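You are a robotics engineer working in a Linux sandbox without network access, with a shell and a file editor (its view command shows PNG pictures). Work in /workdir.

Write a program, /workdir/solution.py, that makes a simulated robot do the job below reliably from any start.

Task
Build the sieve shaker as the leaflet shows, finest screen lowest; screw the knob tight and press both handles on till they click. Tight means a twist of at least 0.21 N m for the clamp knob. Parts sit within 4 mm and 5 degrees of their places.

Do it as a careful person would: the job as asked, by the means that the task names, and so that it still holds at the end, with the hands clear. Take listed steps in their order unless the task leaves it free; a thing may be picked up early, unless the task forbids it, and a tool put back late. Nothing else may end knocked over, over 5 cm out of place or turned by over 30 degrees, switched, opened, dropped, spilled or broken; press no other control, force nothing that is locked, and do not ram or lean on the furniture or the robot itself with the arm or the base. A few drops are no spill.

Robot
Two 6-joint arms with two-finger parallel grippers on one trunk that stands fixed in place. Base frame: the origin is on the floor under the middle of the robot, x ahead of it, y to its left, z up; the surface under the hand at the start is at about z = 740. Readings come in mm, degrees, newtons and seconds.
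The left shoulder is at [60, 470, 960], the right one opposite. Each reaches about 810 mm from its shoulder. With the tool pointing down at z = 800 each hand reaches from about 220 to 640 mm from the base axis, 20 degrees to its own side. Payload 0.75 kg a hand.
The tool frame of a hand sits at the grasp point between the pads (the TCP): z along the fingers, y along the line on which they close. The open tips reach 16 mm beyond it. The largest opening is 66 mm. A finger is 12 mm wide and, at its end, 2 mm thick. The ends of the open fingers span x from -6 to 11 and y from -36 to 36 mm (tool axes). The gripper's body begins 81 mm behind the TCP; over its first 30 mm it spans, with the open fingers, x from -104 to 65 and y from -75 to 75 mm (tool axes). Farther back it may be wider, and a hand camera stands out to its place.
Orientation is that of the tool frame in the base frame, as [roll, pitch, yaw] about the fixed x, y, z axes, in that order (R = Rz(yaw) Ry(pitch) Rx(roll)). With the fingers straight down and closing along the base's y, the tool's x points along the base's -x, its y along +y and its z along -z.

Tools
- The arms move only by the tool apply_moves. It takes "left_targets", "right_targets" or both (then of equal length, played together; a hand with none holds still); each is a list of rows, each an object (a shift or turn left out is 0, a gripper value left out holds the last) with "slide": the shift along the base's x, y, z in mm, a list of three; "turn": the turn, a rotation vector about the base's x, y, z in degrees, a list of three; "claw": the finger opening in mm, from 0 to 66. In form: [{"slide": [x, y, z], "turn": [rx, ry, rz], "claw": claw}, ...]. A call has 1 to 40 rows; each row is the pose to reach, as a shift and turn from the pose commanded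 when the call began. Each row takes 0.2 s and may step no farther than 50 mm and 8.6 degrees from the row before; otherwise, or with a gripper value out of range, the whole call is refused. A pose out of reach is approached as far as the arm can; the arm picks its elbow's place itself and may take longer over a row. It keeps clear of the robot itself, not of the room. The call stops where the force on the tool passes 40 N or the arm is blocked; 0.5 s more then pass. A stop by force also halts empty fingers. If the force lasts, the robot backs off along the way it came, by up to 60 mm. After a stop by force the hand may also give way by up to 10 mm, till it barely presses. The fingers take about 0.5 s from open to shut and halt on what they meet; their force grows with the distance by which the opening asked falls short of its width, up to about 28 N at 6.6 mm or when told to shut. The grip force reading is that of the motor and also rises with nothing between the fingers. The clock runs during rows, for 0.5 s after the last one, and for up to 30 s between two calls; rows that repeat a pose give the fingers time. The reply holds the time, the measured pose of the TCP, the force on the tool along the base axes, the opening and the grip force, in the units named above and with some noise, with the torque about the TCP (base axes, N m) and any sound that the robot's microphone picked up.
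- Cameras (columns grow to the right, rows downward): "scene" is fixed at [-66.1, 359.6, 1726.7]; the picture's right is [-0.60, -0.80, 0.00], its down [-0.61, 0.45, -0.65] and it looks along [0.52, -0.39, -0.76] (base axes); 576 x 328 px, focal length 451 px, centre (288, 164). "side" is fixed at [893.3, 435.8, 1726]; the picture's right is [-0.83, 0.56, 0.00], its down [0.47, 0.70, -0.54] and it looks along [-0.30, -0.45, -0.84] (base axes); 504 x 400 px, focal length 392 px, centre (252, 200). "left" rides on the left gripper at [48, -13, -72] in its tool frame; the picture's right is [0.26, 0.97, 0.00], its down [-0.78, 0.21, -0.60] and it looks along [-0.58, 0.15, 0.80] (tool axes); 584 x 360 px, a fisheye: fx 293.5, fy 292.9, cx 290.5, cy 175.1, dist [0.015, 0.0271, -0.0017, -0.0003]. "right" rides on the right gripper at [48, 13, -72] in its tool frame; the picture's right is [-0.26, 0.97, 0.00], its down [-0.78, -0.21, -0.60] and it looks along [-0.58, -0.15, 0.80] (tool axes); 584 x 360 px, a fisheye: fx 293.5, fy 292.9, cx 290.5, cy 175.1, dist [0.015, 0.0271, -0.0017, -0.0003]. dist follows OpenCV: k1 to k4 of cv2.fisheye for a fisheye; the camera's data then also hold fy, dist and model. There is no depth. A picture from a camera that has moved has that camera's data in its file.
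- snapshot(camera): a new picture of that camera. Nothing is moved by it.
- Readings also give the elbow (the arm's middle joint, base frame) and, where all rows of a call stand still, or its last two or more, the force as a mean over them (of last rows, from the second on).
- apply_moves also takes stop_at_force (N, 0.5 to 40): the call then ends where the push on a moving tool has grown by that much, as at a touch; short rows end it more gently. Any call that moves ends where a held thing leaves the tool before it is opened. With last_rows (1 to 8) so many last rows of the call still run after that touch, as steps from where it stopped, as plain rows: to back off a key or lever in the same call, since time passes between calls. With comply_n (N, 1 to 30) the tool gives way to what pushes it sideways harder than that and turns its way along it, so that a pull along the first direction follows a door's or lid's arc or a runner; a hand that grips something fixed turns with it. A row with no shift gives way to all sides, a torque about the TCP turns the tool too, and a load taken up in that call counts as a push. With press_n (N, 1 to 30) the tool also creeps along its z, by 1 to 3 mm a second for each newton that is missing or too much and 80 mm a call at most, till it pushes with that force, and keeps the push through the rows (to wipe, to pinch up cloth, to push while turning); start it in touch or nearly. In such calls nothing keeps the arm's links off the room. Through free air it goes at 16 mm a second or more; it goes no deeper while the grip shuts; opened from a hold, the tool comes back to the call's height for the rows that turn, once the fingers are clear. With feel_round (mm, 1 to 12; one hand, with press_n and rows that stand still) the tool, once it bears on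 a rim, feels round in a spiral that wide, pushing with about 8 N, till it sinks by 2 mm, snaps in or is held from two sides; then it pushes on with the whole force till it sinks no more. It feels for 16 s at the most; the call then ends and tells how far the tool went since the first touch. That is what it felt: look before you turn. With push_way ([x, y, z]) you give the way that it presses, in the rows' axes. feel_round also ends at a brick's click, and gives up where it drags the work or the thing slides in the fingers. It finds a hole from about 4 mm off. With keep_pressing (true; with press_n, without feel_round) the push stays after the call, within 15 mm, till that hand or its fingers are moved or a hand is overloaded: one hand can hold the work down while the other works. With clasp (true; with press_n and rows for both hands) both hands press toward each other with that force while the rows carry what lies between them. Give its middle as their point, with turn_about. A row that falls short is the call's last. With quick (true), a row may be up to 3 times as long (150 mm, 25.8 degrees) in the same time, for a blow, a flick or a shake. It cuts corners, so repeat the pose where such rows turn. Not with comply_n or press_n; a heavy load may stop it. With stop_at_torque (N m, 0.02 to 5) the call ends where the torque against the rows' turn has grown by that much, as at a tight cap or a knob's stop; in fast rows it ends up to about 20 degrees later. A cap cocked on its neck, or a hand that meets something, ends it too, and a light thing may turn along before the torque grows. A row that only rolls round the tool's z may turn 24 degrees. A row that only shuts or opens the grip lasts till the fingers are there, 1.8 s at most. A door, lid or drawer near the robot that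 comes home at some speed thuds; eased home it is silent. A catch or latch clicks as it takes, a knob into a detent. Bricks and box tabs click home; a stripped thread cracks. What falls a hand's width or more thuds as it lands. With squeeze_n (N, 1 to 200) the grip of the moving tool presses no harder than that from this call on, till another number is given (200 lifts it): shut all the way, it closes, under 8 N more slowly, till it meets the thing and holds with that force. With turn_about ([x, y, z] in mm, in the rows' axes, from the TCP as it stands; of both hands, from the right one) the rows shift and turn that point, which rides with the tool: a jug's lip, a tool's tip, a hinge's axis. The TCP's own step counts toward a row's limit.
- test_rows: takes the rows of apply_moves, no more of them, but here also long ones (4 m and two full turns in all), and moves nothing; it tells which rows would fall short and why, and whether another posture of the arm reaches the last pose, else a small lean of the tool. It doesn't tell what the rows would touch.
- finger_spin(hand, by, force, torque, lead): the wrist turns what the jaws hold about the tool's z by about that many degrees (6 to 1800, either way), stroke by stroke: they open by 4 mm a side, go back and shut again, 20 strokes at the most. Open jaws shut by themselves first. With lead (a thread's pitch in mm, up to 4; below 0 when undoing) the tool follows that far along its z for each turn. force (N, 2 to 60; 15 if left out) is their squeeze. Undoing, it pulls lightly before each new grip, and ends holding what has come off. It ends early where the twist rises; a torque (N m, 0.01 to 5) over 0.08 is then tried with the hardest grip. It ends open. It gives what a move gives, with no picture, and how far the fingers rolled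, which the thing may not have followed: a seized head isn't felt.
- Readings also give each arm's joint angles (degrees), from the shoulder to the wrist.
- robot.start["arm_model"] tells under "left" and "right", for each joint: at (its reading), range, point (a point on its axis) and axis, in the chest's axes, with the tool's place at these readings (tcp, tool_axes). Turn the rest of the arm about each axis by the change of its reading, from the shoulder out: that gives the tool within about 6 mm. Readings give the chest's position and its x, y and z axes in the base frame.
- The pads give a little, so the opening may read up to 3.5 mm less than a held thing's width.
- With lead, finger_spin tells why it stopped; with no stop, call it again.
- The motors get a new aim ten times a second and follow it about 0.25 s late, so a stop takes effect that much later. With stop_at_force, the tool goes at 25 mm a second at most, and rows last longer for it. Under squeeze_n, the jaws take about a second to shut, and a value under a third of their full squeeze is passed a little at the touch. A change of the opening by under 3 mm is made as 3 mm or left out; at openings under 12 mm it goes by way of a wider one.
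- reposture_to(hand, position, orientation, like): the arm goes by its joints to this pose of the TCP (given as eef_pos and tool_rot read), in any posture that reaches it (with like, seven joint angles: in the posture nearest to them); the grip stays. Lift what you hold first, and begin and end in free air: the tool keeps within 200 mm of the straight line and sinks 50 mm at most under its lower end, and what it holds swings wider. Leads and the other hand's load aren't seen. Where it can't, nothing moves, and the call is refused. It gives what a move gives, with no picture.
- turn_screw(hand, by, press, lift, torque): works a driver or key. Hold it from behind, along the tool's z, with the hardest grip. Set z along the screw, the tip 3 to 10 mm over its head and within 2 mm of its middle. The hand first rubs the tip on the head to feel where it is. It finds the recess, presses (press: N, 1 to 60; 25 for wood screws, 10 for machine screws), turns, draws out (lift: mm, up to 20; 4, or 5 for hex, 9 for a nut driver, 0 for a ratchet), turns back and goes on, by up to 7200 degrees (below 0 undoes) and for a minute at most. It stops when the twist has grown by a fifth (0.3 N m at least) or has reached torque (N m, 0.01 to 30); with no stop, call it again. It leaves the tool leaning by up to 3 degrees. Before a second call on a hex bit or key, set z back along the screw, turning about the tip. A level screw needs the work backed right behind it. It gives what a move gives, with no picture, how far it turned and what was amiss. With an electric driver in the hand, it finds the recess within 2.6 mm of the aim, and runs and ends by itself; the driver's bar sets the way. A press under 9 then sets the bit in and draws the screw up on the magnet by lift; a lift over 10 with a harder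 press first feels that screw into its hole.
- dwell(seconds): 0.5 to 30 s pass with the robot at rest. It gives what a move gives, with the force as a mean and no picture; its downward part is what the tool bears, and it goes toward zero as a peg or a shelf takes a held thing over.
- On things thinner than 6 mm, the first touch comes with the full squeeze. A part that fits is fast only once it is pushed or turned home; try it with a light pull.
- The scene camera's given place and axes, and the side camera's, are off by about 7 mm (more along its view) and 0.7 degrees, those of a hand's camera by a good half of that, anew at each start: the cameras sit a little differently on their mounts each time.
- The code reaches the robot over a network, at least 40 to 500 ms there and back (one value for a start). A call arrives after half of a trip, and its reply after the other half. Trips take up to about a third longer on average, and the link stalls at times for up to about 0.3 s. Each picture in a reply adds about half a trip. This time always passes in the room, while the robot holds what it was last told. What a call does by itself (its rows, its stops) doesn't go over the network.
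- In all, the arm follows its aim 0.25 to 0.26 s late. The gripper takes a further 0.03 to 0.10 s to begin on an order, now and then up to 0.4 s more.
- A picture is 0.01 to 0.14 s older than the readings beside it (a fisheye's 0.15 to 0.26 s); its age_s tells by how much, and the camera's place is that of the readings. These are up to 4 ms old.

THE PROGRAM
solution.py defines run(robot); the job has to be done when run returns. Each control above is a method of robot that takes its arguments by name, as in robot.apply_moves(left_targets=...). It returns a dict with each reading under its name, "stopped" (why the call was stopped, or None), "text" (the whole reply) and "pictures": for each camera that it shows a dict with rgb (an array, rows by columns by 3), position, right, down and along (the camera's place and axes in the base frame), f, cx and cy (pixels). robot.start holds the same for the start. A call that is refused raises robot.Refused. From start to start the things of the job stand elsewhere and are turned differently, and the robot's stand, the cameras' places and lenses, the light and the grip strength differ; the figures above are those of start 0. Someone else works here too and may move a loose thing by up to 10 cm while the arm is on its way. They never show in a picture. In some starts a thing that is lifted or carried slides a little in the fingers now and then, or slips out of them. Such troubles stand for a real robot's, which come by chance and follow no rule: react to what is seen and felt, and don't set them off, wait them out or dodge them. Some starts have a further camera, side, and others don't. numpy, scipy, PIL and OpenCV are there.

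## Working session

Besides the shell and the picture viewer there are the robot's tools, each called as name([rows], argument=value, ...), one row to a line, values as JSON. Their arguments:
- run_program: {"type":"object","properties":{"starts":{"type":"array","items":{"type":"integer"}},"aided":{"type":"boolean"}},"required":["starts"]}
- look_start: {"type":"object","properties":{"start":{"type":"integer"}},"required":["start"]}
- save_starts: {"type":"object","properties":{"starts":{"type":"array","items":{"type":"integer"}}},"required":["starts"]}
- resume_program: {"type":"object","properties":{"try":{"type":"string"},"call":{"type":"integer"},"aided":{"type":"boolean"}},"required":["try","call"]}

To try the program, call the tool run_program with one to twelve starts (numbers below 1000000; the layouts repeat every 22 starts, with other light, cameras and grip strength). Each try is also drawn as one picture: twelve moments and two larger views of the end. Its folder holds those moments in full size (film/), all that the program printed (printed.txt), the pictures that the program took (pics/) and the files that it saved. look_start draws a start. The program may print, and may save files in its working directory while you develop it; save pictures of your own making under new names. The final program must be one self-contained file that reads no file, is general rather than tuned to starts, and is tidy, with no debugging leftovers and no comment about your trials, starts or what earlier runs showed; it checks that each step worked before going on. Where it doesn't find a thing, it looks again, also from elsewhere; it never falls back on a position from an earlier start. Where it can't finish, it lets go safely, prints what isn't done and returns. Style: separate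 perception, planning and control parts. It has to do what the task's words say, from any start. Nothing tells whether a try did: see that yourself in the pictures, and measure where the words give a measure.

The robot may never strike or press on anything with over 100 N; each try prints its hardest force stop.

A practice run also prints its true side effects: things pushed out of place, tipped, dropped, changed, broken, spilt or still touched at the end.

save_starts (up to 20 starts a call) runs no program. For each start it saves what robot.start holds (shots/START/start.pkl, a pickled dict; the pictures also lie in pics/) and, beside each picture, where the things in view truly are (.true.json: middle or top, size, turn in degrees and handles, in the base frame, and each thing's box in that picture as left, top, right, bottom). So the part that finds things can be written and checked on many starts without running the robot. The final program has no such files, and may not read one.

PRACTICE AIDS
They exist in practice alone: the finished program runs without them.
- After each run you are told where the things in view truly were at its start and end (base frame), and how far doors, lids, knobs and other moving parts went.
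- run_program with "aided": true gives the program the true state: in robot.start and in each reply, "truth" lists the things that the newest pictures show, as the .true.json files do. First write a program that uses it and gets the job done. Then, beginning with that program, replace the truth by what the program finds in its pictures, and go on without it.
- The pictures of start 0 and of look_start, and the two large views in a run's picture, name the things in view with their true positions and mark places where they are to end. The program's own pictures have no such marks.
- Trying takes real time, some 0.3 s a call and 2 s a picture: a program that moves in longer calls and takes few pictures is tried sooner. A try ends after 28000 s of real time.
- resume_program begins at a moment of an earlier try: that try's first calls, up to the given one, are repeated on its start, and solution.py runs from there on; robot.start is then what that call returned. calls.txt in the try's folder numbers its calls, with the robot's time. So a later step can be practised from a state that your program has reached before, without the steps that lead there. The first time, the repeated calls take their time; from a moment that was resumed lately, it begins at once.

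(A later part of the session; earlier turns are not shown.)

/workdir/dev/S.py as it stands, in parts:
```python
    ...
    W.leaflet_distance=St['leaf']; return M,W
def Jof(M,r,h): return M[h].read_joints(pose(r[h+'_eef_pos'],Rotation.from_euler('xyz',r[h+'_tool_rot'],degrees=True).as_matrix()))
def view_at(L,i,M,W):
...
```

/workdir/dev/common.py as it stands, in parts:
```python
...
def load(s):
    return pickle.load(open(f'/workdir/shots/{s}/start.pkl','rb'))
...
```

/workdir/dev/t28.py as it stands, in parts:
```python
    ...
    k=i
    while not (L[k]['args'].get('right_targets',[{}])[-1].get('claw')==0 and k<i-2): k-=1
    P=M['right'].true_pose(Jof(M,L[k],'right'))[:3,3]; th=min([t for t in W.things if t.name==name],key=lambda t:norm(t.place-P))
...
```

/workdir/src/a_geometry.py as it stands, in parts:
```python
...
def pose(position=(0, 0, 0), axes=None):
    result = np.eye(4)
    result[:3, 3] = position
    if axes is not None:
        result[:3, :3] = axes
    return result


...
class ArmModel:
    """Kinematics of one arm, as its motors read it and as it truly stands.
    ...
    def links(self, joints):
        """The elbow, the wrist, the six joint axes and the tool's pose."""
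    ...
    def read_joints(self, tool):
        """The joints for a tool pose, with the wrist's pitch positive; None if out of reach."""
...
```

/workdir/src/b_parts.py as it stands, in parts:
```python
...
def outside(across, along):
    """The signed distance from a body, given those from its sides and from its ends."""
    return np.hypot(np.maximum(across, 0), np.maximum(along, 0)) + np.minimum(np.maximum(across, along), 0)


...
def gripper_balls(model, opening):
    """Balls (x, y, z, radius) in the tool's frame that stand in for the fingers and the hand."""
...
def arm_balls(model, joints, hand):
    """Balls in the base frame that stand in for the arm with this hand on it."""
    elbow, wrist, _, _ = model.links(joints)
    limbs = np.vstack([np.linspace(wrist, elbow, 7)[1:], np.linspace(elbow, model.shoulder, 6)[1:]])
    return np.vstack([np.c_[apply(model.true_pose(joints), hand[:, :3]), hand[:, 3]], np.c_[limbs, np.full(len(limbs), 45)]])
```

run_program(starts=[2,4,6,10], aided=true)

```text
start 2: the program ran to its end; ended at 649 s after 273 calls; force stops 0; side effects: none; picture: runs/027_start2/film.png
truly, at the start (base frame, mm): shaker base middle [589.0, -117.0, 837.0], turned -81.0 degrees; catch pan middle [440.0, 96.0, 755.0], turned -89.0 degrees; fine screen middle [618.0, -517.0, 755.0], turned -95.0 degrees; wooden hoop middle [650.0, 304.0, 755.0], turned -121.0 degrees; medium screen middle [414.0, 263.0, 755.0], turned -93.0 degrees; wooden hoop middle [445.0, -472.0, 755.0], turned -87.0 degrees; coarse screen middle [468.0, -332.0, 755.0], turned -86.0 degrees; wooden hoop middle [590.0, 116.0, 755.0], turned -87.0 degrees; shaker cover middle [648.0, -343.0, 754.0], turned -85.0 degrees; thick washer middle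 [469.0, -28.0, 745.0], turned -114.0 degrees; clamp knob middle [457.0, -139.0, 754.0], turned -98.0 degrees; wooden handle middle [393.0, -110.0, 776.0], turned -110.0 degrees; wooden handle middle [403.0, -191.0, 776.0], turned -109.0 degrees
truly, at the end (base frame, mm): shaker base middle [589.0, -117.0, 837.0], turned -81.0 degrees; catch pan middle [440.0, 96.0, 755.0], turned -89.0 degrees; fine screen middle [668.0, -497.0, 755.0], turned -94.0 degrees; wooden hoop middle [650.0, 304.0, 755.0], turned -121.0 degrees; medium screen middle [414.0, 263.0, 755.0], turned -93.0 degrees; wooden hoop middle [445.0, -472.0, 755.0], turned -87.0 degrees; coarse screen middle [469.0, -333.0, 755.0], turned -86.0 degrees; wooden hoop middle [590.0, 116.0, 755.0], turned -87.0 degrees; shaker cover middle [648.0, -343.0, 754.0], turned -85.0 degrees; thick washer middle [469.0, -28.0, 745.0], turned -114.0 degrees; clamp knob middle [484.0, -208.0, 754.0], turned -138.0 degrees; wooden handle middle [472.0, -134.0, 776.0], turned -131.0 degrees; wooden handle middle [412.0, -223.0, 776.0], turned 31.0 degrees; shaker leaflet middle [836.0, -67.0, 873.0], turned -89.0 degrees

start 4: the program ran to its end; ended at 544 s after 231 calls; force stops 0; side effects: none; picture: runs/027_start4/film.png
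truly, at the start (base frame, mm): shaker base middle [580.0, -77.0, 837.0], turned -81.0 degrees; catch pan middle [498.0, 136.0, 755.0], turned -98.0 degrees; fine screen middle [744.0, -512.0, 755.0], turned -96.0 degrees; wooden hoop middle [636.0, 297.0, 755.0], turned -90.0 degrees; medium screen middle [424.0, 310.0, 755.0], turned -60.0 degrees; wooden hoop middle [431.0, -490.0, 755.0], turned -101.0 degrees; coarse screen middle [406.0, -324.0, 755.0], turned -87.0 degrees; wooden hoop middle [646.0, 161.0, 755.0], turned -98.0 degrees; shaker cover middle [638.0, -312.0, 754.0], turned -87.0 degrees; thick washer middle [458.0, -85.0, 745.0], turned -79.0 degrees; clamp knob middle [463.0, -147.0, 754.0], turned -93.0 degrees; wooden handle middle [457.0, -14.0, 776.0], turned -56.0 degrees; wooden handle middle [539.0, -296.0, 776.0], turned -56.0 degrees
truly, at the end (base frame, mm): shaker base middle [580.0, -77.0, 837.0], turned -81.0 degrees; catch pan middle [498.0, 136.0, 755.0], turned -98.0 degrees; fine screen middle [744.0, -512.0, 755.0], turned -96.0 degrees; wooden hoop middle [636.0, 297.0, 755.0], turned -90.0 degrees; medium screen middle [424.0, 310.0, 755.0], turned -60.0 degrees; wooden hoop middle [431.0, -490.0, 755.0], turned -101.0 degrees; coarse screen middle [405.0, -323.0, 755.0], turned -87.0 degrees; wooden hoop middle [646.0, 161.0, 755.0], turned -98.0 degrees; shaker cover middle [638.0, -312.0, 754.0], turned -87.0 degrees; thick washer middle [458.0, -85.0, 745.0], turned -79.0 degrees; clamp knob middle [466.0, -214.0, 754.0], turned 62.0 degrees; wooden handle middle [514.0, -276.0, 776.0], turned -75.0 degrees; wooden handle middle [392.0, -199.0, 776.0], turned 15.0 degrees; shaker leaflet middle [844.0, -50.0,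 873.0], turned -84.0 degrees

start 6: the program ran to its end; ended at 608 s after 244 calls; force stops 0; side effects: none; picture: runs/027_start6/film.png
truly, at the start (base frame, mm): shaker base middle [579.0, -96.0, 837.0], turned -86.0 degrees; catch pan middle [389.0, 128.0, 755.0], turned -85.0 degrees; fine screen middle [636.0, -478.0, 755.0], turned -88.0 degrees; wooden hoop middle [684.0, 315.0, 755.0], turned -79.0 degrees; medium screen middle [477.0, 308.0, 755.0], turned -81.0 degrees; wooden hoop middle [426.0, -487.0, 755.0], turned -121.0 degrees; coarse screen middle [470.0, -320.0, 755.0], turned -72.0 degrees; wooden hoop middle [639.0, 139.0, 755.0], turned -105.0 degrees; shaker cover middle [647.0, -321.0, 754.0], turned -84.0 degrees; thick washer middle [445.0, -70.0, 745.0], turned -57.0 degrees; clamp knob middle [461.0, -167.0, 754.0], turned -86.0 degrees; wooden handle middle [521.0, 102.0, 776.0], turned -97.0 degrees; wooden handle middle [388.0, -103.0, 776.0], turned -104.0 degrees
truly, at the end (base frame, mm): shaker base middle [579.0, -96.0, 837.0], turned -86.0 degrees; catch pan middle [389.0, 128.0, 755.0], turned -85.0 degrees; fine screen middle [636.0, -478.0, 755.0], turned -88.0 degrees; wooden hoop middle [684.0, 315.0, 755.0], turned -79.0 degrees; medium screen middle [477.0, 308.0, 755.0], turned -81.0 degrees; wooden hoop middle [426.0, -487.0, 755.0], turned -121.0 degrees; coarse screen middle [470.0, -320.0, 755.0], turned -72.0 degrees; wooden hoop middle [639.0, 139.0, 755.0], turned -105.0 degrees; shaker cover middle [647.0, -321.0, 754.0], turned -84.0 degrees; thick washer middle [445.0, -70.0, 745.0], turned -57.0 degrees; clamp knob middle [460.0, -202.0, 754.0], turned 3.0 degrees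; wooden handle middle [388.0, -229.0, 776.0], turned -110.0 degrees; wooden handle middle [436.0, -145.0, 754.0], turned 102.0 degrees; shaker leaflet middle [854.0, -39.0, 873.0], turned -85.0 degrees

start 10: the program ran to its end; ended at 1745 s after 891 calls; force stops 0; side effects: none; picture: runs/027_start10/film.png
truly, at the start (base frame, mm): shaker base middle [582.0, -106.0, 837.0], turned -84.0 degrees; catch pan middle [460.0, 109.0, 755.0], turned -99.0 degrees; fine screen middle [603.0, -529.0, 755.0], turned -93.0 degrees; wooden hoop middle [682.0, 317.0, 755.0], turned -75.0 degrees; medium screen middle [435.0, 279.0, 755.0], turned -119.0 degrees; wooden hoop middle [450.0, -511.0, 755.0], turned -108.0 degrees; coarse screen middle [467.0, -336.0, 755.0], turned -113.0 degrees; wooden hoop middle [616.0, 122.0, 755.0], turned -79.0 degrees; shaker cover middle [650.0, -345.0, 754.0], turned -97.0 degrees; thick washer middle [409.0, -118.0, 745.0], turned -70.0 degrees; clamp knob middle [467.0, -113.0, 754.0], turned -87.0 degrees; wooden handle middle [410.0, -50.0, 776.0], turned -102.0 degrees; wooden handle middle [404.0, -200.0, 776.0], turned -107.0 degrees
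truly, at the end (base frame, mm): shaker base middle [582.0, -106.0, 837.0], turned -84.0 degrees; catch pan middle [460.0, 109.0, 755.0], turned -99.0 degrees; fine screen middle [603.0, -529.0, 755.0], turned -93.0 degrees; wooden hoop middle [682.0, 317.0, 755.0], turned -75.0 degrees; medium screen middle [435.0, 279.0, 755.0], turned -119.0 degrees; wooden hoop middle [450.0, -511.0, 755.0], turned -108.0 degrees; coarse screen middle [467.0, -336.0, 755.0], turned -113.0 degrees; wooden hoop middle [616.0, 122.0, 755.0], turned -79.0 degrees; shaker cover middle [666.0, -376.0, 754.0], turned -106.0 degrees; thick washer middle [409.0, -118.0, 745.0], turned -70.0 degrees; clamp knob middle [472.0, -211.0, 754.0], turned 122.0 degrees; wooden handle middle [493.0, -168.0, 754.0], turned 38.0 degrees; wooden handle middle [398.0, -228.0, 776.0], turned -156.0 degrees; shaker leaflet middle [849.0, -119.0, 873.0], turned -93.0 degrees
```

```bash
cd /workdir; for s in 2 4 6 10; do echo "== $s"; grep -E "TROUBLE|MOVED|NO PATH|RAKE|HEMMED|found|#|Error|line|no drop" runs/027_start$s/notes.txt | sed 's/; the commanded pose.*//' | cut -c1-170; done
```

```text
== 2
37 #### dropped knob at=(480.0 -210.0 765.9)
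46 found knob at=(509.3 -194.0 757.6) tilt=92.98
46 #### knob est [ 508. -208.  757.] tilt 93 head -95 | true [506.0, -207.0, 755.0] tilt 70 yaw -79.0
55 found knob at=(489.1 -213.4 749.9) tilt=69.57
55 MOVED knob right (55, 0) d=(-20.3 -19.4 -7.7)
75 #### fetched (0, 0)
83 #### put est [ 481. -210.  753.] tilt 0 head 0 | true [484.0, -209.0, 754.0] tilt 0 yaw -59.0
92 #### dropped handle at=(420.0 -90.0 763.4)
101 found handle at=(420.8 -89.0 754.1) tilt=91.24
101 #### handle est [456. -94. 753.] tilt 91 head -7 | true [460.0, -92.0, 754.0] tilt 87 yaw -103.0
117 # right hand out of reach, approached as far as the arm can: row 36 (row 36: the arm would meet the robot's body; short by 1.0 mm and 3.0 degrees)
123 #### fetched (45, 0)
133 #### put est [ 468. -135.  776.] tilt 0 head 0 | true [472.0, -135.0, 776.0] tilt 0 yaw -131.0
142 #### dropped knob at=(480.0 -210.0 765.9)
151 found knob at=(471.4 -229.4 750.5) tilt=70.59
151 #### knob est [ 479. -240.  755.] tilt 71 head -52 | true [482.0, -237.0, 755.0] tilt 70 yaw 27.0
170 #### fetched (0, 0)
178 #### put est [ 481. -209.  753.] tilt 0 head 0 | true [483.0, -209.0, 755.0] tilt 3 yaw 102.0
188 #### dropped handle at=(405.0 -210.0 763.4)
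197 found handle at=(397.2 -238.2 755.8) tilt=92.73
197 #### handle est [ 432. -248.  754.] tilt 93 head -15 | true [436.0, -246.0, 754.0] tilt 87 yaw 65.0
211 # right hand out of reach, approached as far as the arm can: row 40 (row 40: the arm would meet the robot's body; short by 5.0 mm and 4.0 degrees)
217 #### fetched (45, 0)
226 #### put est [ 407. -223.  777.] tilt 0 head 0 | true [412.0, -223.0, 776.0] tilt 0 yaw 31.0
236 #### dropped knob at=(480.0 -210.0 765.9)
245 found knob at=(480.9 -216.4 750.0) tilt=70.59
245 #### knob est [ 487. -228.  755.] tilt 71 head -64 | true [489.0, -226.0, 755.0] tilt 71 yaw 118.0
265 #### fetched (0, 0)
273 #### put est [ 481. -209.  753.] tilt 0 head 0 | true [483.0, -208.0, 755.0] tilt 3 yaw -138.0
== 4
38 #### dropped knob at=(390.0 -45.0 765.9)
47 found knob at=(380.9 -51.5 750.4) tilt=70.19
47 #### knob est [369. -58. 755.] tilt 70 head -152 | true [373.0, -63.0, 755.0] tilt 70 yaw -74.0
68 #### fetched (0, 0)
76 #### put est [ 466. -209.  754.] tilt 0 head 0 | true [466.0, -214.0, 754.0] tilt 0 yaw 62.0
86 #### dropped handle at=(525.0 -270.0 763.4)
95 found handle at=(472.6 -330.8 754.7) tilt=91.82
95 #### handle est [ 494. -360.  754.] tilt 92 head -54 | true [492.0, -366.0, 754.0] tilt 88 yaw 9.0
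101 #### fetched (45, 0)
109 #### put est [ 389. -194.  777.] tilt 0 head 0 | true [392.0, -199.0, 776.0] tilt 0 yaw 15.0
118 #### dropped knob at=(465.0 -165.0 765.9)
127 found knob at=(453.6 -151.2 757.8) tilt=92.73
127 #### knob est [ 446. -139.  757.] tilt 93 head 122 | true [449.0, -145.0, 757.0] tilt 93 yaw 31.0
146 #### fetched (0, 0)
154 #### put est [ 466. -210.  754.] tilt 0 head 0 | true [466.0, -215.0, 754.0] tilt 0 yaw 2.0
164 #### dropped handle at=(510.0 -270.0 763.4)
173 found handle at=(512.8 -286.8 754.8) tilt=92.01
173 #### handle est [ 531. -256.  754.] tilt 92 head 59 | true [532.0, -259.0, 754.0] tilt 87 yaw -30.0
192 #### fetched (45, 0)
200 #### put est [ 513. -270.  776.] tilt 0 head 0 | true [514.0, -276.0, 776.0] tilt 0 yaw -75.0
209 #### dropped knob at=(465.0 -210.0 765.9)
218 found knob at=(467.0 -213.1 740.0) tilt=0.00
218 #### knob est [ 467. -213.  754.] tilt 0 head 0 | true [466.0, -217.0, 754.0] tilt 0 yaw 19.0
223 #### fetched (0, 0)
231 #### put est [ 465. -208.  754.] tilt 0 head 0 | true [466.0, -214.0, 754.0] tilt 0 yaw 62.0
== 6
38 #### dropped knob at=(465.0 -135.0 765.9)
47 found knob at=(469.0 -142.7 750.1) tilt=70.16
47 #### knob est [ 465. -155.  755.] tilt 70 head -108 | true [461.0, -163.0, 755.0] tilt 71 yaw -107.0
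66 #### fetched (0, 0)
74 #### put est [ 452. -194.  754.] tilt 0 head 0 | true [447.0, -201.0, 754.0] tilt 0 yaw 4.0
99 #### dropped handle at=(390.0 -15.0 763.4)
108 found handle at=(389.9 -18.8 754.6) tilt=91.78
108 #### handle est [425. -11. 754.] tilt 92 head 13 | true [425.0, -16.0, 754.0] tilt 87 yaw -80.0
127 #### fetched (45, 0)
135 #### put est [ 393. -225.  777.] tilt 0 head 0 | true [389.0, -229.0, 776.0] tilt 2 yaw -110.0
145 #### dropped knob at=(465.0 -180.0 765.9)
154 found knob at=(466.7 -184.0 740.0) tilt=0.00
154 #### knob est [ 467. -184.  754.] tilt 0 head 0 | true [464.0, -190.0, 754.0] tilt 0 yaw 0.0
160 #### fetched (0, 0)
168 #### put est [ 465. -194.  755.] tilt 0 head 0 | true [461.0, -201.0, 754.0] tilt 0 yaw 3.0
178 #### dropped handle at=(420.0 -135.0 763.4)
188 found handle at=(375.0 -210.6 752.2) tilt=87.68
188 #### handle est [ 344. -193.  754.] tilt 88 head 151 | true [341.0, -196.0, 754.0] tilt 87 yaw -121.0
189 # right hand out of reach, approached as far as the arm can: row 28 (row 28: the arm would meet the robot's body; short by 6.0 mm and 6.0 degrees)
192 # right hand out of reach, approached as far as the arm can: row 2 (row 2: the arm would meet the robot's body; short by 7.0 mm and 6.0 degrees)
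196 #### fetched (45, 0)
211 found handle at=(401.4 -151.1 754.8) tilt=91.92
211 #### put est [ 436. -140.  754.] tilt 92 head 18 | true [436.0, -145.0, 754.0] tilt 87 yaw 102.0
221 #### dropped knob at=(465.0 -195.0 765.9)
230 found knob at=(455.2 -195.0 740.0) tilt=0.00
230 #### knob est [ 455. -195.  754.] tilt 0 head 0 | true [453.0, -202.0, 754.0] tilt 0 yaw 3.0
236 #### fetched (0, 0)
244 #### put est [ 464. -195.  754.] tilt 0 head 0 | true [460.0, -202.0, 754.0] tilt 0 yaw 3.0
== 10
38 #### dropped knob at=(465.0 -165.0 765.9)
47 found knob at=(519.1 -189.7 748.9) tilt=69.56
47 #### knob est [ 507. -185.  754.] tilt 70 head 158 | true [501.0, -184.0, 757.0] tilt 93 yaw -103.0
55 found knob at=(494.4 -181.1 740.0) tilt=0.00
55 MOVED knob right (48, 0) d=(-24.8 8.6 -8.9)
63 found knob at=(482.5 -181.2 757.7) tilt=92.70
63 MOVED knob right (0, 0) d=(-11.9 -0.03 17.7)
98 #### fetched (0, 0)
106 #### put est [ 466. -210.  754.] tilt 0 head 0 | true [470.0, -213.0, 755.0] tilt 4 yaw 2.0
116 #### dropped handle at=(465.0 -135.0 763.4)
152 #### TROUBLE the handle cannot be found
152 #### handle est [ 455. -158.  776.] tilt 0 head 0 | true [503.0, -153.0, 766.0] tilt 66 yaw -92.0
187 TROUBLE the handle cannot be found
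189 #### handle est [ 455. -158.  776.] tilt 0 head 0 | true [503.0, -153.0, 766.0] tilt 66 yaw -92.0
224 found handle at=(512.3 -173.5 760.9) tilt=29.63
224 MOVED handle right (20, 0) d=(57.0 -15.4 20.9)
247 found handle at=(730.7 -164.0 747.8) tilt=10.31
247 MOVED handle right (20, 0) d=(218.4 9.5 -13.1)
247 HEMMED handle
261 HEMMED handle
275 HEMMED handle
289 HEMMED handle
303 HEMMED handle
316 HEMMED handle
329 HEMMED handle
343 HEMMED handle
357 TROUBLE the handle could not be fetched
359 #### handle est [ 735. -159.  783.] tilt 10 head 49 | true [503.0, -153.0, 766.0] tilt 66 yaw -92.0
359 HEMMED handle
373 HEMMED handle
386 HEMMED handle
400 HEMMED handle
414 HEMMED handle
428 HEMMED handle
442 HEMMED handle
456 HEMMED handle
470 HEMMED handle
483 HEMMED handle
496 TROUBLE the handle could not be fetched
498 #### handle est [ 735. -159.  783.] tilt 10 head 49 | true [503.0, -153.0, 766.0] tilt 66 yaw -92.0
498 HEMMED handle
512 HEMMED handle
525 HEMMED handle
538 HEMMED handle
551 HEMMED handle
565 HEMMED handle
579 HEMMED handle
592 HEMMED handle
605 HEMMED handle
618 HEMMED handle
632 TROUBLE the handle could not be fetched
634 #### handle est [ 735. -159.  783.] tilt 10 head 49 | true [503.0, -153.0, 766.0] tilt 66 yaw -92.0
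634 HEMMED handle
647 HEMMED handle
660 HEMMED handle
673 HEMMED handle
686 HEMMED handle
699 HEMMED handle
712 HEMMED handle
725 HEMMED handle
738 HEMMED handle
752 HEMMED handle
765 TROUBLE the handle could not be fetched
765 #### GAVE UP the handle could not be fetched
774 #### dropped knob at=(465.0 -210.0 765.9)
783 found knob at=(458.1 -207.5 740.0) tilt=0.00
783 #### knob est [ 458. -208.  754.] tilt 0 head 0 | true [463.0, -209.0, 754.0] tilt 0 yaw -1.0
788 #### fetched (0, 0)
796 #### put est [ 468. -209.  754.] tilt 0 head 0 | true [472.0, -212.0, 755.0] tilt 3 yaw 2.0
806 #### dropped handle at=(465.0 -135.0 763.4)
815 found handle at=(458.3 -120.5 740.0) tilt=0.00
815 #### handle est [ 458. -121.  776.] tilt 0 head 0 | true [463.0, -121.0, 776.0] tilt 0 yaw -151.0
821 #### fetched (45, 0)
829 #### put est [ 393. -224.  777.] tilt 0 head 0 | true [398.0, -228.0, 776.0] tilt 0 yaw -156.0
839 #### dropped knob at=(450.0 -60.0 765.9)
848 found knob at=(436.3 -66.0 757.8) tilt=92.61
848 #### knob est [427. -77. 757.] tilt 93 head -130 | true [432.0, -78.0, 757.0] tilt 93 yaw -41.0
883 #### fetched (0, 0)
891 #### put est [ 467. -209.  754.] tilt 0 head 0 | true [470.0, -212.0, 755.0] tilt 2 yaw 122.0
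```

```bash
cd /workdir; grep -l "robot's body" runs/*/notes.txt; cd dev; cat > t29.py <<'E'
from S import *
import re,glob
M={h:ArmModel(h) for h in('left','right')}
def stats(h,P):
    J=M[h].read_joints(P); e,w,_,_=M[h].links(J); b=arm_balls(M[h],J,gripper_balls(M[h],50))[:-5]; k=(b[:,0]-b[:,3]).argmin(); return J,e,w,b[k]
for f in sorted(glob.glob('../runs/02[3-7]*/notes.txt')):
    N=open(f).read(); ids=[int(x) for x in re.findall(r"(\d+) # .*robot's body",N)]
    L=pickle.load(open(f.replace('notes.txt','log.pkl'),'rb'))[1]; lo=[]
    for i,r in enumerate(L):
        for h in M:
            if h+'_targets' in r['args']:
                P=pose(r[h+'_eef_pos'],Rotation.from_euler('xyz',r[h+'_tool_rot'],degrees=True).as_matrix()); J,e,w,b=stats(h,P)
                if i in ids: print('HIT',f[8:19],i,h,'tcp',P[:3,3].round(),'J',J.round(),'elbow',e.round(),'wrist',w.round())
                else: lo.append((round(w[0]),h,w.round(),J.round()))
    print('  ok',f[8:19],*min(lo,key=lambda x:x[0]))
E
python t29.py
```

```text
runs/023_start15/notes.txt
runs/027_start2/notes.txt
runs/027_start6/notes.txt
  ok 023_start13 145 left [ 145.  211. 1095.] [-72.  -6. 131.  20.  40. -45.]
  ok 023_start14 208 right [208. -88. 925.] [ 69.  37. 106. -93.  37. 135.]
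HIT 023_start15 443 right tcp [ 330. -190.  845.] J [ 65.  15. 135. -94.  40. -10.] elbow [ 116. -347. 1234.] wrist [ 178. -212.  973.]
HIT 023_start15 444 right tcp [ 329. -191.  845.] J [ 65.  15. 135. -94.  40. -10.] elbow [ 116. -347. 1234.] wrist [ 178. -212.  974.]
HIT 023_start15 447 right tcp [ 328. -191.  844.] J [ 65.  15. 136. -95.  40. -10.] elbow [ 116. -347. 1234.] wrist [ 177. -214.  972.]
HIT 023_start15 457 right tcp [ 304. -189.  829.] J [ 62.  11. 139. -94.  26. -27.] elbow [ 114. -366. 1242.] wrist [ 184. -233.  982.]
HIT 023_start15 460 right tcp [ 304. -188.  830.] J [ 62.  11. 139. -95.  26. -27.] elbow [ 114. -366. 1242.] wrist [ 183. -233.  982.]
HIT 023_start15 470 right tcp [ 300. -188.  829.] J [ 63.  11. 139. -95.  25. -29.] elbow [ 113. -366. 1243.] wrist [ 181. -234.  982.]
HIT 023_start15 473 right tcp [ 300. -187.  829.] J [ 63.  11. 139. -97.  25. -28.] elbow [ 113. -366. 1243.] wrist [ 180. -235.  981.]
HIT 023_start15 483 right tcp [ 301. -188.  828.] J [ 63.  11. 139. -94.  25. -28.] elbow [ 114. -365. 1242.] wrist [ 182. -233.  982.]
HIT 023_start15 486 right tcp [ 301. -187.  828.] J [ 63.  11. 139. -96.  25. -28.] elbow [ 114. -365. 1242.] wrist [ 181. -234.  981.]
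HIT 023_start15 496 right tcp [ 299. -189.  828.] J [ 62.  11. 140. -96.  24. -30.] elbow [ 113. -368. 1243.] wrist [ 182. -237.  982.]
HIT 023_start15 499 right tcp [ 299. -188.  828.] J [ 62.  11. 140. -98.  24. -29.] elbow [ 113. -368. 1243.] wrist [ 181. -237.  982.]
HIT 023_start15 500 right tcp [ 336. -179.  809.] J [ 58.  18. 133. -95.  23. -25.] elbow [ 140. -345. 1227.] wrist [ 219. -219.  966.]
HIT 023_start15 501 right tcp [ 335. -180.  810.] J [ 58.  18. 132. -93.  23. -25.] elbow [ 139. -346. 1228.] wrist [ 220. -219.  968.]
  ok 023_start15 148 right [ 148. -649. 1098.] [-64. -21. 144.  26.  52. -81.]
  ok 023_start16 185 right [185. -99. 926.] [  71.   35.  110. -103.   35.  134.]
  ok 024_start11 206 right [ 206. -187.  975.] [ 63.  19. 128. -93.  31. 130.]
  ok 024_start12 195 left [195. 190. 924.] [ -64.   27.  129.  128.   36. -153.]
  ok 024_start13 201 left [201. 139. 942.] [ -67.   29.  118.  110.   29. -136.]
  ok 024_start14 206 left [206. 135. 957.] [ -66.   27.  117.   83.   32. -126.]
  ok 024_start15 205 right [ 205. -168.  975.] [ 64.  21. 124. -86.  31. 126.]
  ok 024_start16 190 left [190. 237. 963.] [ -61.   15.  139.   70.   48. -143.]
  ok 024_start17 206 left [206.  90. 963.] [ -69.   31.  107.   77.   32. -111.]
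  ok 024_start9/ 184 left [184. 102. 958.] [ -71.   30.  111.   84.   33. -121.]
  ok 025_start10 207 left [207.  80. 963.] [ -69.   32.  104.   76.   30. -110.]
  ok 025_start10 202 left [202.  96. 956.] [ -69.   31.  109.   82.   34. -116.]
  ok 025_start10 203 left [203. 166. 959.] [ -65.   23.  124.   93.   29. -132.]
  ok 025_start10 206 right [ 206. -169.  977.] [ 64.  20. 124. -85.  31. 125.]
  ok 025_start10 213 right [213.  16. 962.] [ 72.  46.  77. -58.  27.  76.]
  ok 025_start10 202 left [202.  92. 960.] [ -69.   31.  108.   79.   32. -113.]
  ok 025_start10 185 left [185. 182. 934.] [ -66.   26.  129.  110.   40. -148.]
  ok 025_start10 198 right [198. -35. 930.] [ 72.  42.  93. -89.  32. 121.]
  ok 025_start18 176 left [176. 180. 928.] [ -68.   27.  129.  109.   42. -148.]
  ok 025_start19 200 right [200. -33. 930.] [ 72.  42.  92. -89.  32. 120.]
  ok 025_start20 218 left [ 218.  317. 1073.] [-44. -13. 143.  13.  21. -20.]
  ok 025_start21 196 left [196. 108. 962.] [ -69.   29.  112.   81.   32. -123.]
  ok 026_start2/ 197 right [ 197. -162. 1122.] [ 66.   2. 115. -12.  58.  70.]
  ok 026_start4/ 120 right [ 120. -111. 1126.] [ 80.   6. 109. -16.  61.  68.]
  ok 026_start6/ 183 right [ 183. -176. 1123.] [ 67.  -1. 119. -11.  61.  72.]
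  ok 026_start8/ 184 right [ 184. -173. 1128.] [ 67.  -1. 118. -15.  60.  72.]
  ok 027_start10 200 right [ 200. -242.  971.] [ 58.  14. 139. -95.  33. 138.]
HIT 027_start2/ 117 right tcp [ 339. -254.  810.] J [ 57.  16. 137. -82.  35. -39.] elbow [ 137. -353. 1232.] wrist [ 211. -241.  963.]
HIT 027_start2/ 211 right tcp [ 340. -245.  810.] J [ 57.  16. 137. -85.  34. -41.] elbow [ 138. -352. 1231.] wrist [ 212. -239.  964.]
  ok 027_start2/ 207 right [ 207. -168.  975.] [ 64.  21. 124. -87.  30. 123.]
  ok 027_start4/ 186 right [ 186.  -85. 1126.] [ 72.  13.  99. -15.  63.  65.]
HIT 027_start6/ 189 right tcp [ 296. -174.  826.] J [ 70.  29. 107. -41.  67. -33.] elbow [ 127. -285. 1194.] wrist [198. -89. 977.]
HIT 027_start6/ 192 right tcp [ 299. -172.  826.] J [ 70.  29. 107. -42.  66. -33.] elbow [ 127. -285. 1194.] wrist [198. -90. 978.]
  ok 027_start6/ 144 right [144. -88. 910.] [ 78.  37. 110. -79.  71. 103.]
```

View /workdir/runs/027_start6/film.png

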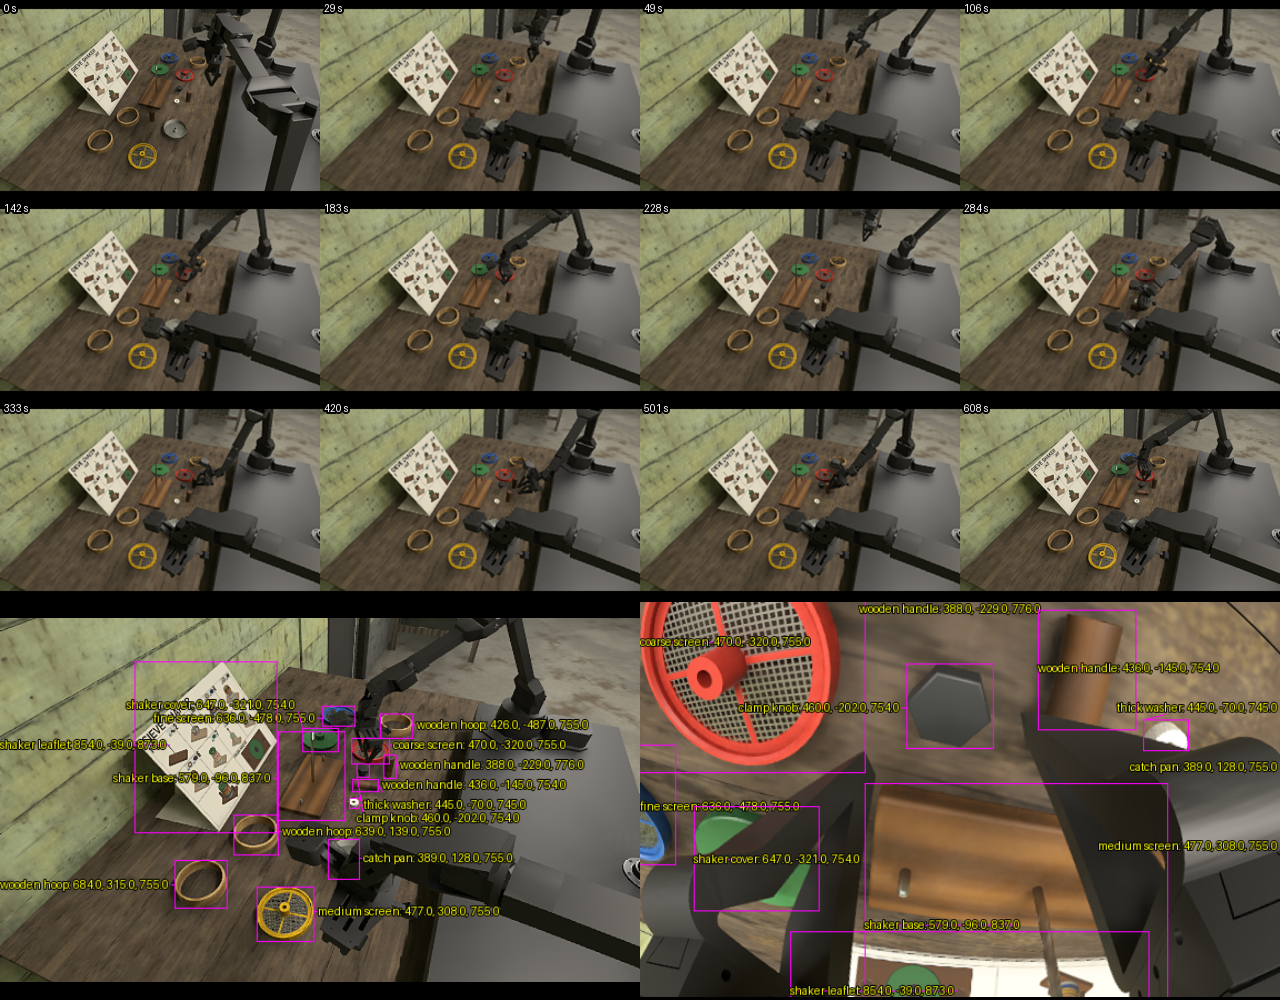

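```bash
cd /workdir/dev; cat > t29.py <<'E'
from S import *
import re,glob
M={h:ArmModel(h) for h in('left','right')}
H=[];O=[]
for f in sorted(glob.glob('../runs/02[3-7]*/notes.txt')):
    N=open(f).read(); ids=[int(x) for x in re.findall(r"(\d+) # .*robot's body",N)]
    L=pickle.load(open(f.replace('notes.txt','log.pkl'),'rb'))[1]
    for i,r in enumerate(L):
        for h in M:
            if h+'_targets' in r['args'] and r[h+'_eef_pos'][0]<420 and r[h+'_eef_pos'][2]<930:
                P=pose(r[h+'_eef_pos'],Rotation.from_euler('xyz',r[h+'_tool_rot'],degrees=True).as_matrix()); J=M[h].read_joints(P)
                (H if i in ids else O).append((arm_balls(M[h],J,gripper_balls(M[h],r[h+'_width']))[:-5],f[8:19],i))
A=np.array([b[0] for b in H]);B=np.array([b[0] for b in O]); print(len(A),len(B)); res=[]
for X in range(200,320,5):
  for Z in range(760,900,5):
    g=lambda b:(outside(b[...,0]-X,b[...,2]-Z)-b[...,3]).min(1)
    a,b=g(A),g(B); res.append((np.ptp(np.percentile(a,[10,90])),X,Z,np.percentile(a,[0,50,100]).round(),np.sort(b)[:6].round()))
for r in sorted(res,key=lambda r:r[0])[:8]: print(*r)
print([r for r in res if r[1] in(240,260,280) and r[2] in(780,800,820,840)])
for b in H[::3]:
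    k=np.argsort(b[0][:,0]+b[0][:,2]-1.4*b[0][:,3])[0]; print(b[1:],k,b[0][k].round())
E
python t29.py | sed 's/np.float64//g; s/array//g'
```

```text
17 1566
6.087162787594572 200 850 [-17. -14. -10.] [-24. -24. -24. -23. -22. -22.]
6.087162787594572 205 855 [-22. -19. -15.] [-29. -29. -29. -28. -27. -27.]
6.087162787594572 210 860 [-27. -24. -20.] [-34. -34. -34. -33. -32. -32.]
6.087162787594572 215 865 [-32. -29. -25.] [-39. -39. -39. -38. -37. -37.]
6.087162787594572 220 870 [-37. -34. -30.] [-44. -44. -44. -43. -42. -42.]
6.087162787594572 225 875 [-42. -39. -35.] [-49. -49. -49. -48. -47. -47.]
6.087162787594572 230 880 [-47. -44. -40.] [-54. -54. -54. -53. -52. -52.]
6.087162787594572 235 885 [-52. -49. -45.] [-59. -59. -59. -58. -57. -57.]
[((16.45849622892507), 240, 780, ([38., 54., 60.]), ([-6., -5., -5., -5., -5., -4.])), ((16.335218752428023), 240, 800, ([18., 34., 40.]), ([-17., -16., -16., -16., -16., -15.])), ((16.335218752428023), 240, 820, ([-2., 14., 20.]), ([-34., -34., -34., -33., -33., -33.])), ((16.335218752428023), 240, 840, ([-22.,  -6.,  -0.]), ([-49., -49., -49., -49., -48., -48.])), ((15.070840804574964), 260, 780, ([37., 50., 54.]), ([-12., -11., -11.,  -9.,  -9.,  -9.])), ((15.140063656045985), 260, 800, ([18., 32., 34.]), ([-26., -26., -26., -25., -25., -25.])), ((15.148068162898557), 260, 820, ([-2., 14., 16.]), ([-37., -36., -36., -36., -36., -35.])), ((15.981665516817884), 260, 840, ([-22.,  -6.,  -1.]), ([-54., -54., -54., -53., -53., -53.])), ((19.39304687339645), 280, 780, ([30., 41., 54.]), ([-15., -15., -12., -11., -11.,  -9.])), ((17.725192814454857), 280, 800, ([10., 23., 34.]), ([-32., -31., -31., -29., -29., -29.])), ((15.801122565357606), 280, 820, ([-6.,  6., 14.]), ([-46., -46., -46., -45., -45., -45.])), ((13.180777454188025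), 280, 840, ([-22.,  -8.,  -6.]), ([-57., -56., -56., -56., -56., -55.]))]
('023_start15', 443) 166 [ 172. -173.  859.   12.]
('023_start15', 457) 160 [ 166. -209.  852.   12.]
('023_start15', 473) 160 [ 163. -215.  850.   12.]
('023_start15', 496) 160 [ 163. -219.  851.   12.]
('023_start15', 501) 160 [ 197. -187.  840.   12.]
('027_start6/', 189) 160 [196. -76. 844.  12.]
```

```bash
cd /workdir; ls; wc -l src/*.py; cat dev/mk.sh; cat dev/y1.py; cat dev/devlib.py | head -80
```

```text
dev
old
pics
runs
shots
solution.py
src
start0
v
   231 src/a_geometry.py
   226 src/b_parts.py
   596 src/c_perception.py
   327 src/d_planning.py
   183 src/e_control.py
   271 src/f_skills.py
   383 src/g_task.py
  2217 total
#!/bin/bash
cd /workdir; cat src/[a-z]_*.py dev/devlib.py dev/$1.py > solution.py
def run(robot):
    flow(*begin(robot))
import pickle, time, os, traceback
np.set_printoptions(precision=2,suppress=True,linewidth=200)
LOGF=open('notes.txt','w')
def fmt(v):
    if isinstance(v,(str,bool,int)) or v is None: return str(v)
    try: return '('+' '.join('%.2f'%x if abs(x)<3 else '%.1f'%x for x in np.ravel(v))+')' if np.ndim(v) else '%.2f'%v
    except Exception: return str(v)
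class Rec:
    def __init__(s,robot,first=0): s.r=robot; s.first=first; s.start=robot.start; s.Refused=robot.Refused; s.log=[dict(robot.start,call='start',args={},tag='')]; s.tag=''; s.truth={}; s._t(robot.start)
    def _t(s,r):
        for t in r.get('truth',[]):
            L=s.truth.setdefault(t['name'],[]); L[:]=[o for o in L if np.hypot(*(np.array(o['centre'])-t['centre'])[:2])>20 and t['name'].startswith('wooden')]+[t]
    def n(s): return s.first+len(s.log)-1
    def note(s,*a,**k): print(s.n(),*a,*[f'{n}={fmt(v)}' for n,v in k.items()],file=LOGF,flush=True)
    def __getattr__(s,n):
        def f(**k):
            r=getattr(s.r,n)(**k); e=dict(r,call=n,args=k,tag=s.tag)
            if 'pictures' in r: e['pictures']={c:dict(p,rgb=cv2.imencode('.png',p['rgb'])[1]) for c,p in r['pictures'].items()}
            s.log.append(e); s._t(r)
            odd=[l for l in r['text'].split('\n') if not l.startswith(('t:','left_','right_','chest','left joints','right joints')) and n!='snapshot']
            if odd: s.note('#',' | '.join(odd)[:300])
            return r
        return f
    def dump(s): pickle.dump((s.first,s.log),open('log.pkl','wb'))
SHAPES=dict(BASE=BASE,PAN=PAN,SCREEN=SCREEN,COVER=COVER,HOOP=HOOP,WASHER=WASHER,KNOB=KNOB,HANDLE=HANDLE)
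def state_of(B):
    W=B.world
    return dict(arms=[dict(error=a.model.error.copy(),aim=a.aim,aim_known=a.aim_known,load=None if a.load is None else W.things.index(a.load),load_pose=a.load_pose,load_grip=a.load_grip,tone=W.table_tones.get(a.model)) for a in B.arms],
      things=[{k:v for k,v in vars(t).items() if k!='shape'} for t in W.things],leaf=W.leaflet_distance,mis=B.mismatches)
def restore(B,S):
    W=B.world
    for a,d in zip(B.arms,S['arms']):
        a.model.error=d['error']; a.aim=d['aim']; a.aim_known=d['aim_known']; a.load=None if d['load'] is None else W.things[d['load']]; a.load_pose=d['load_pose']; a.load_grip=d.get('load_grip'); W.table_tones[a.model]=d['tone']
    for t,d in zip(W.things,S['things']): vars(t).update(d)
    B.mismatches=S.get('mis',[]); W.leaflet_distance=S['leaf']; W.sightings=[]
def mark(R,B,name):
    import copy
    pickle.dump(state_of(B),open(f'state_{R.n()}.pkl','wb')); R.note('== state',name,'t=%.0f'%B.link.readings['t'])
def begin(robot,run=None,call=0):
    R=Rec(robot,call); B=Builder(R); B.note=R.note
    if run: restore(B,pickle.load(open(f'/workdir/runs/{run}/state_{call}.pkl','rb')))
    return R,B
def tr(R,n):
    return ' ; '.join(f"{t['centre']} z{t['foot_top_z']} tilt{t['tilt']} yaw{t['yaw']}" for t in R.truth.get(n,[])[-1:])
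TN={'pan':'catch pan','hoop':'wooden hoop','cover':'shaker cover','washer':'thick washer','knob':'clamp knob','handle':'wooden handle','base':'shaker base'}
def flow(R,B,first=None,last=None):
    steps=B.steps(); names=[s[0] for s in steps]; i=names.index(first) if first else 0; j=names.index(last)+1 if last else None
    for s in steps[:i]:
        for so in s[2:]:
            if isinstance(so,Socket): so.part=min(B.world.riders(),key=lambda t:norm(t.on_base[:3,3]-so.at(so.seat)))
    try:
        for name,step,*a in steps[i:j]:
            R.tag=name; B.attempt(step,*a); mark(R,B,name)
        print('DONE')
    except Exception as e: R.note(traceback.format_exc()[-900:]); print('FAILED',R.tag,repr(e))
    try: R.tag='withdraw'; B.withdraw()
    finally: R.dump()
```

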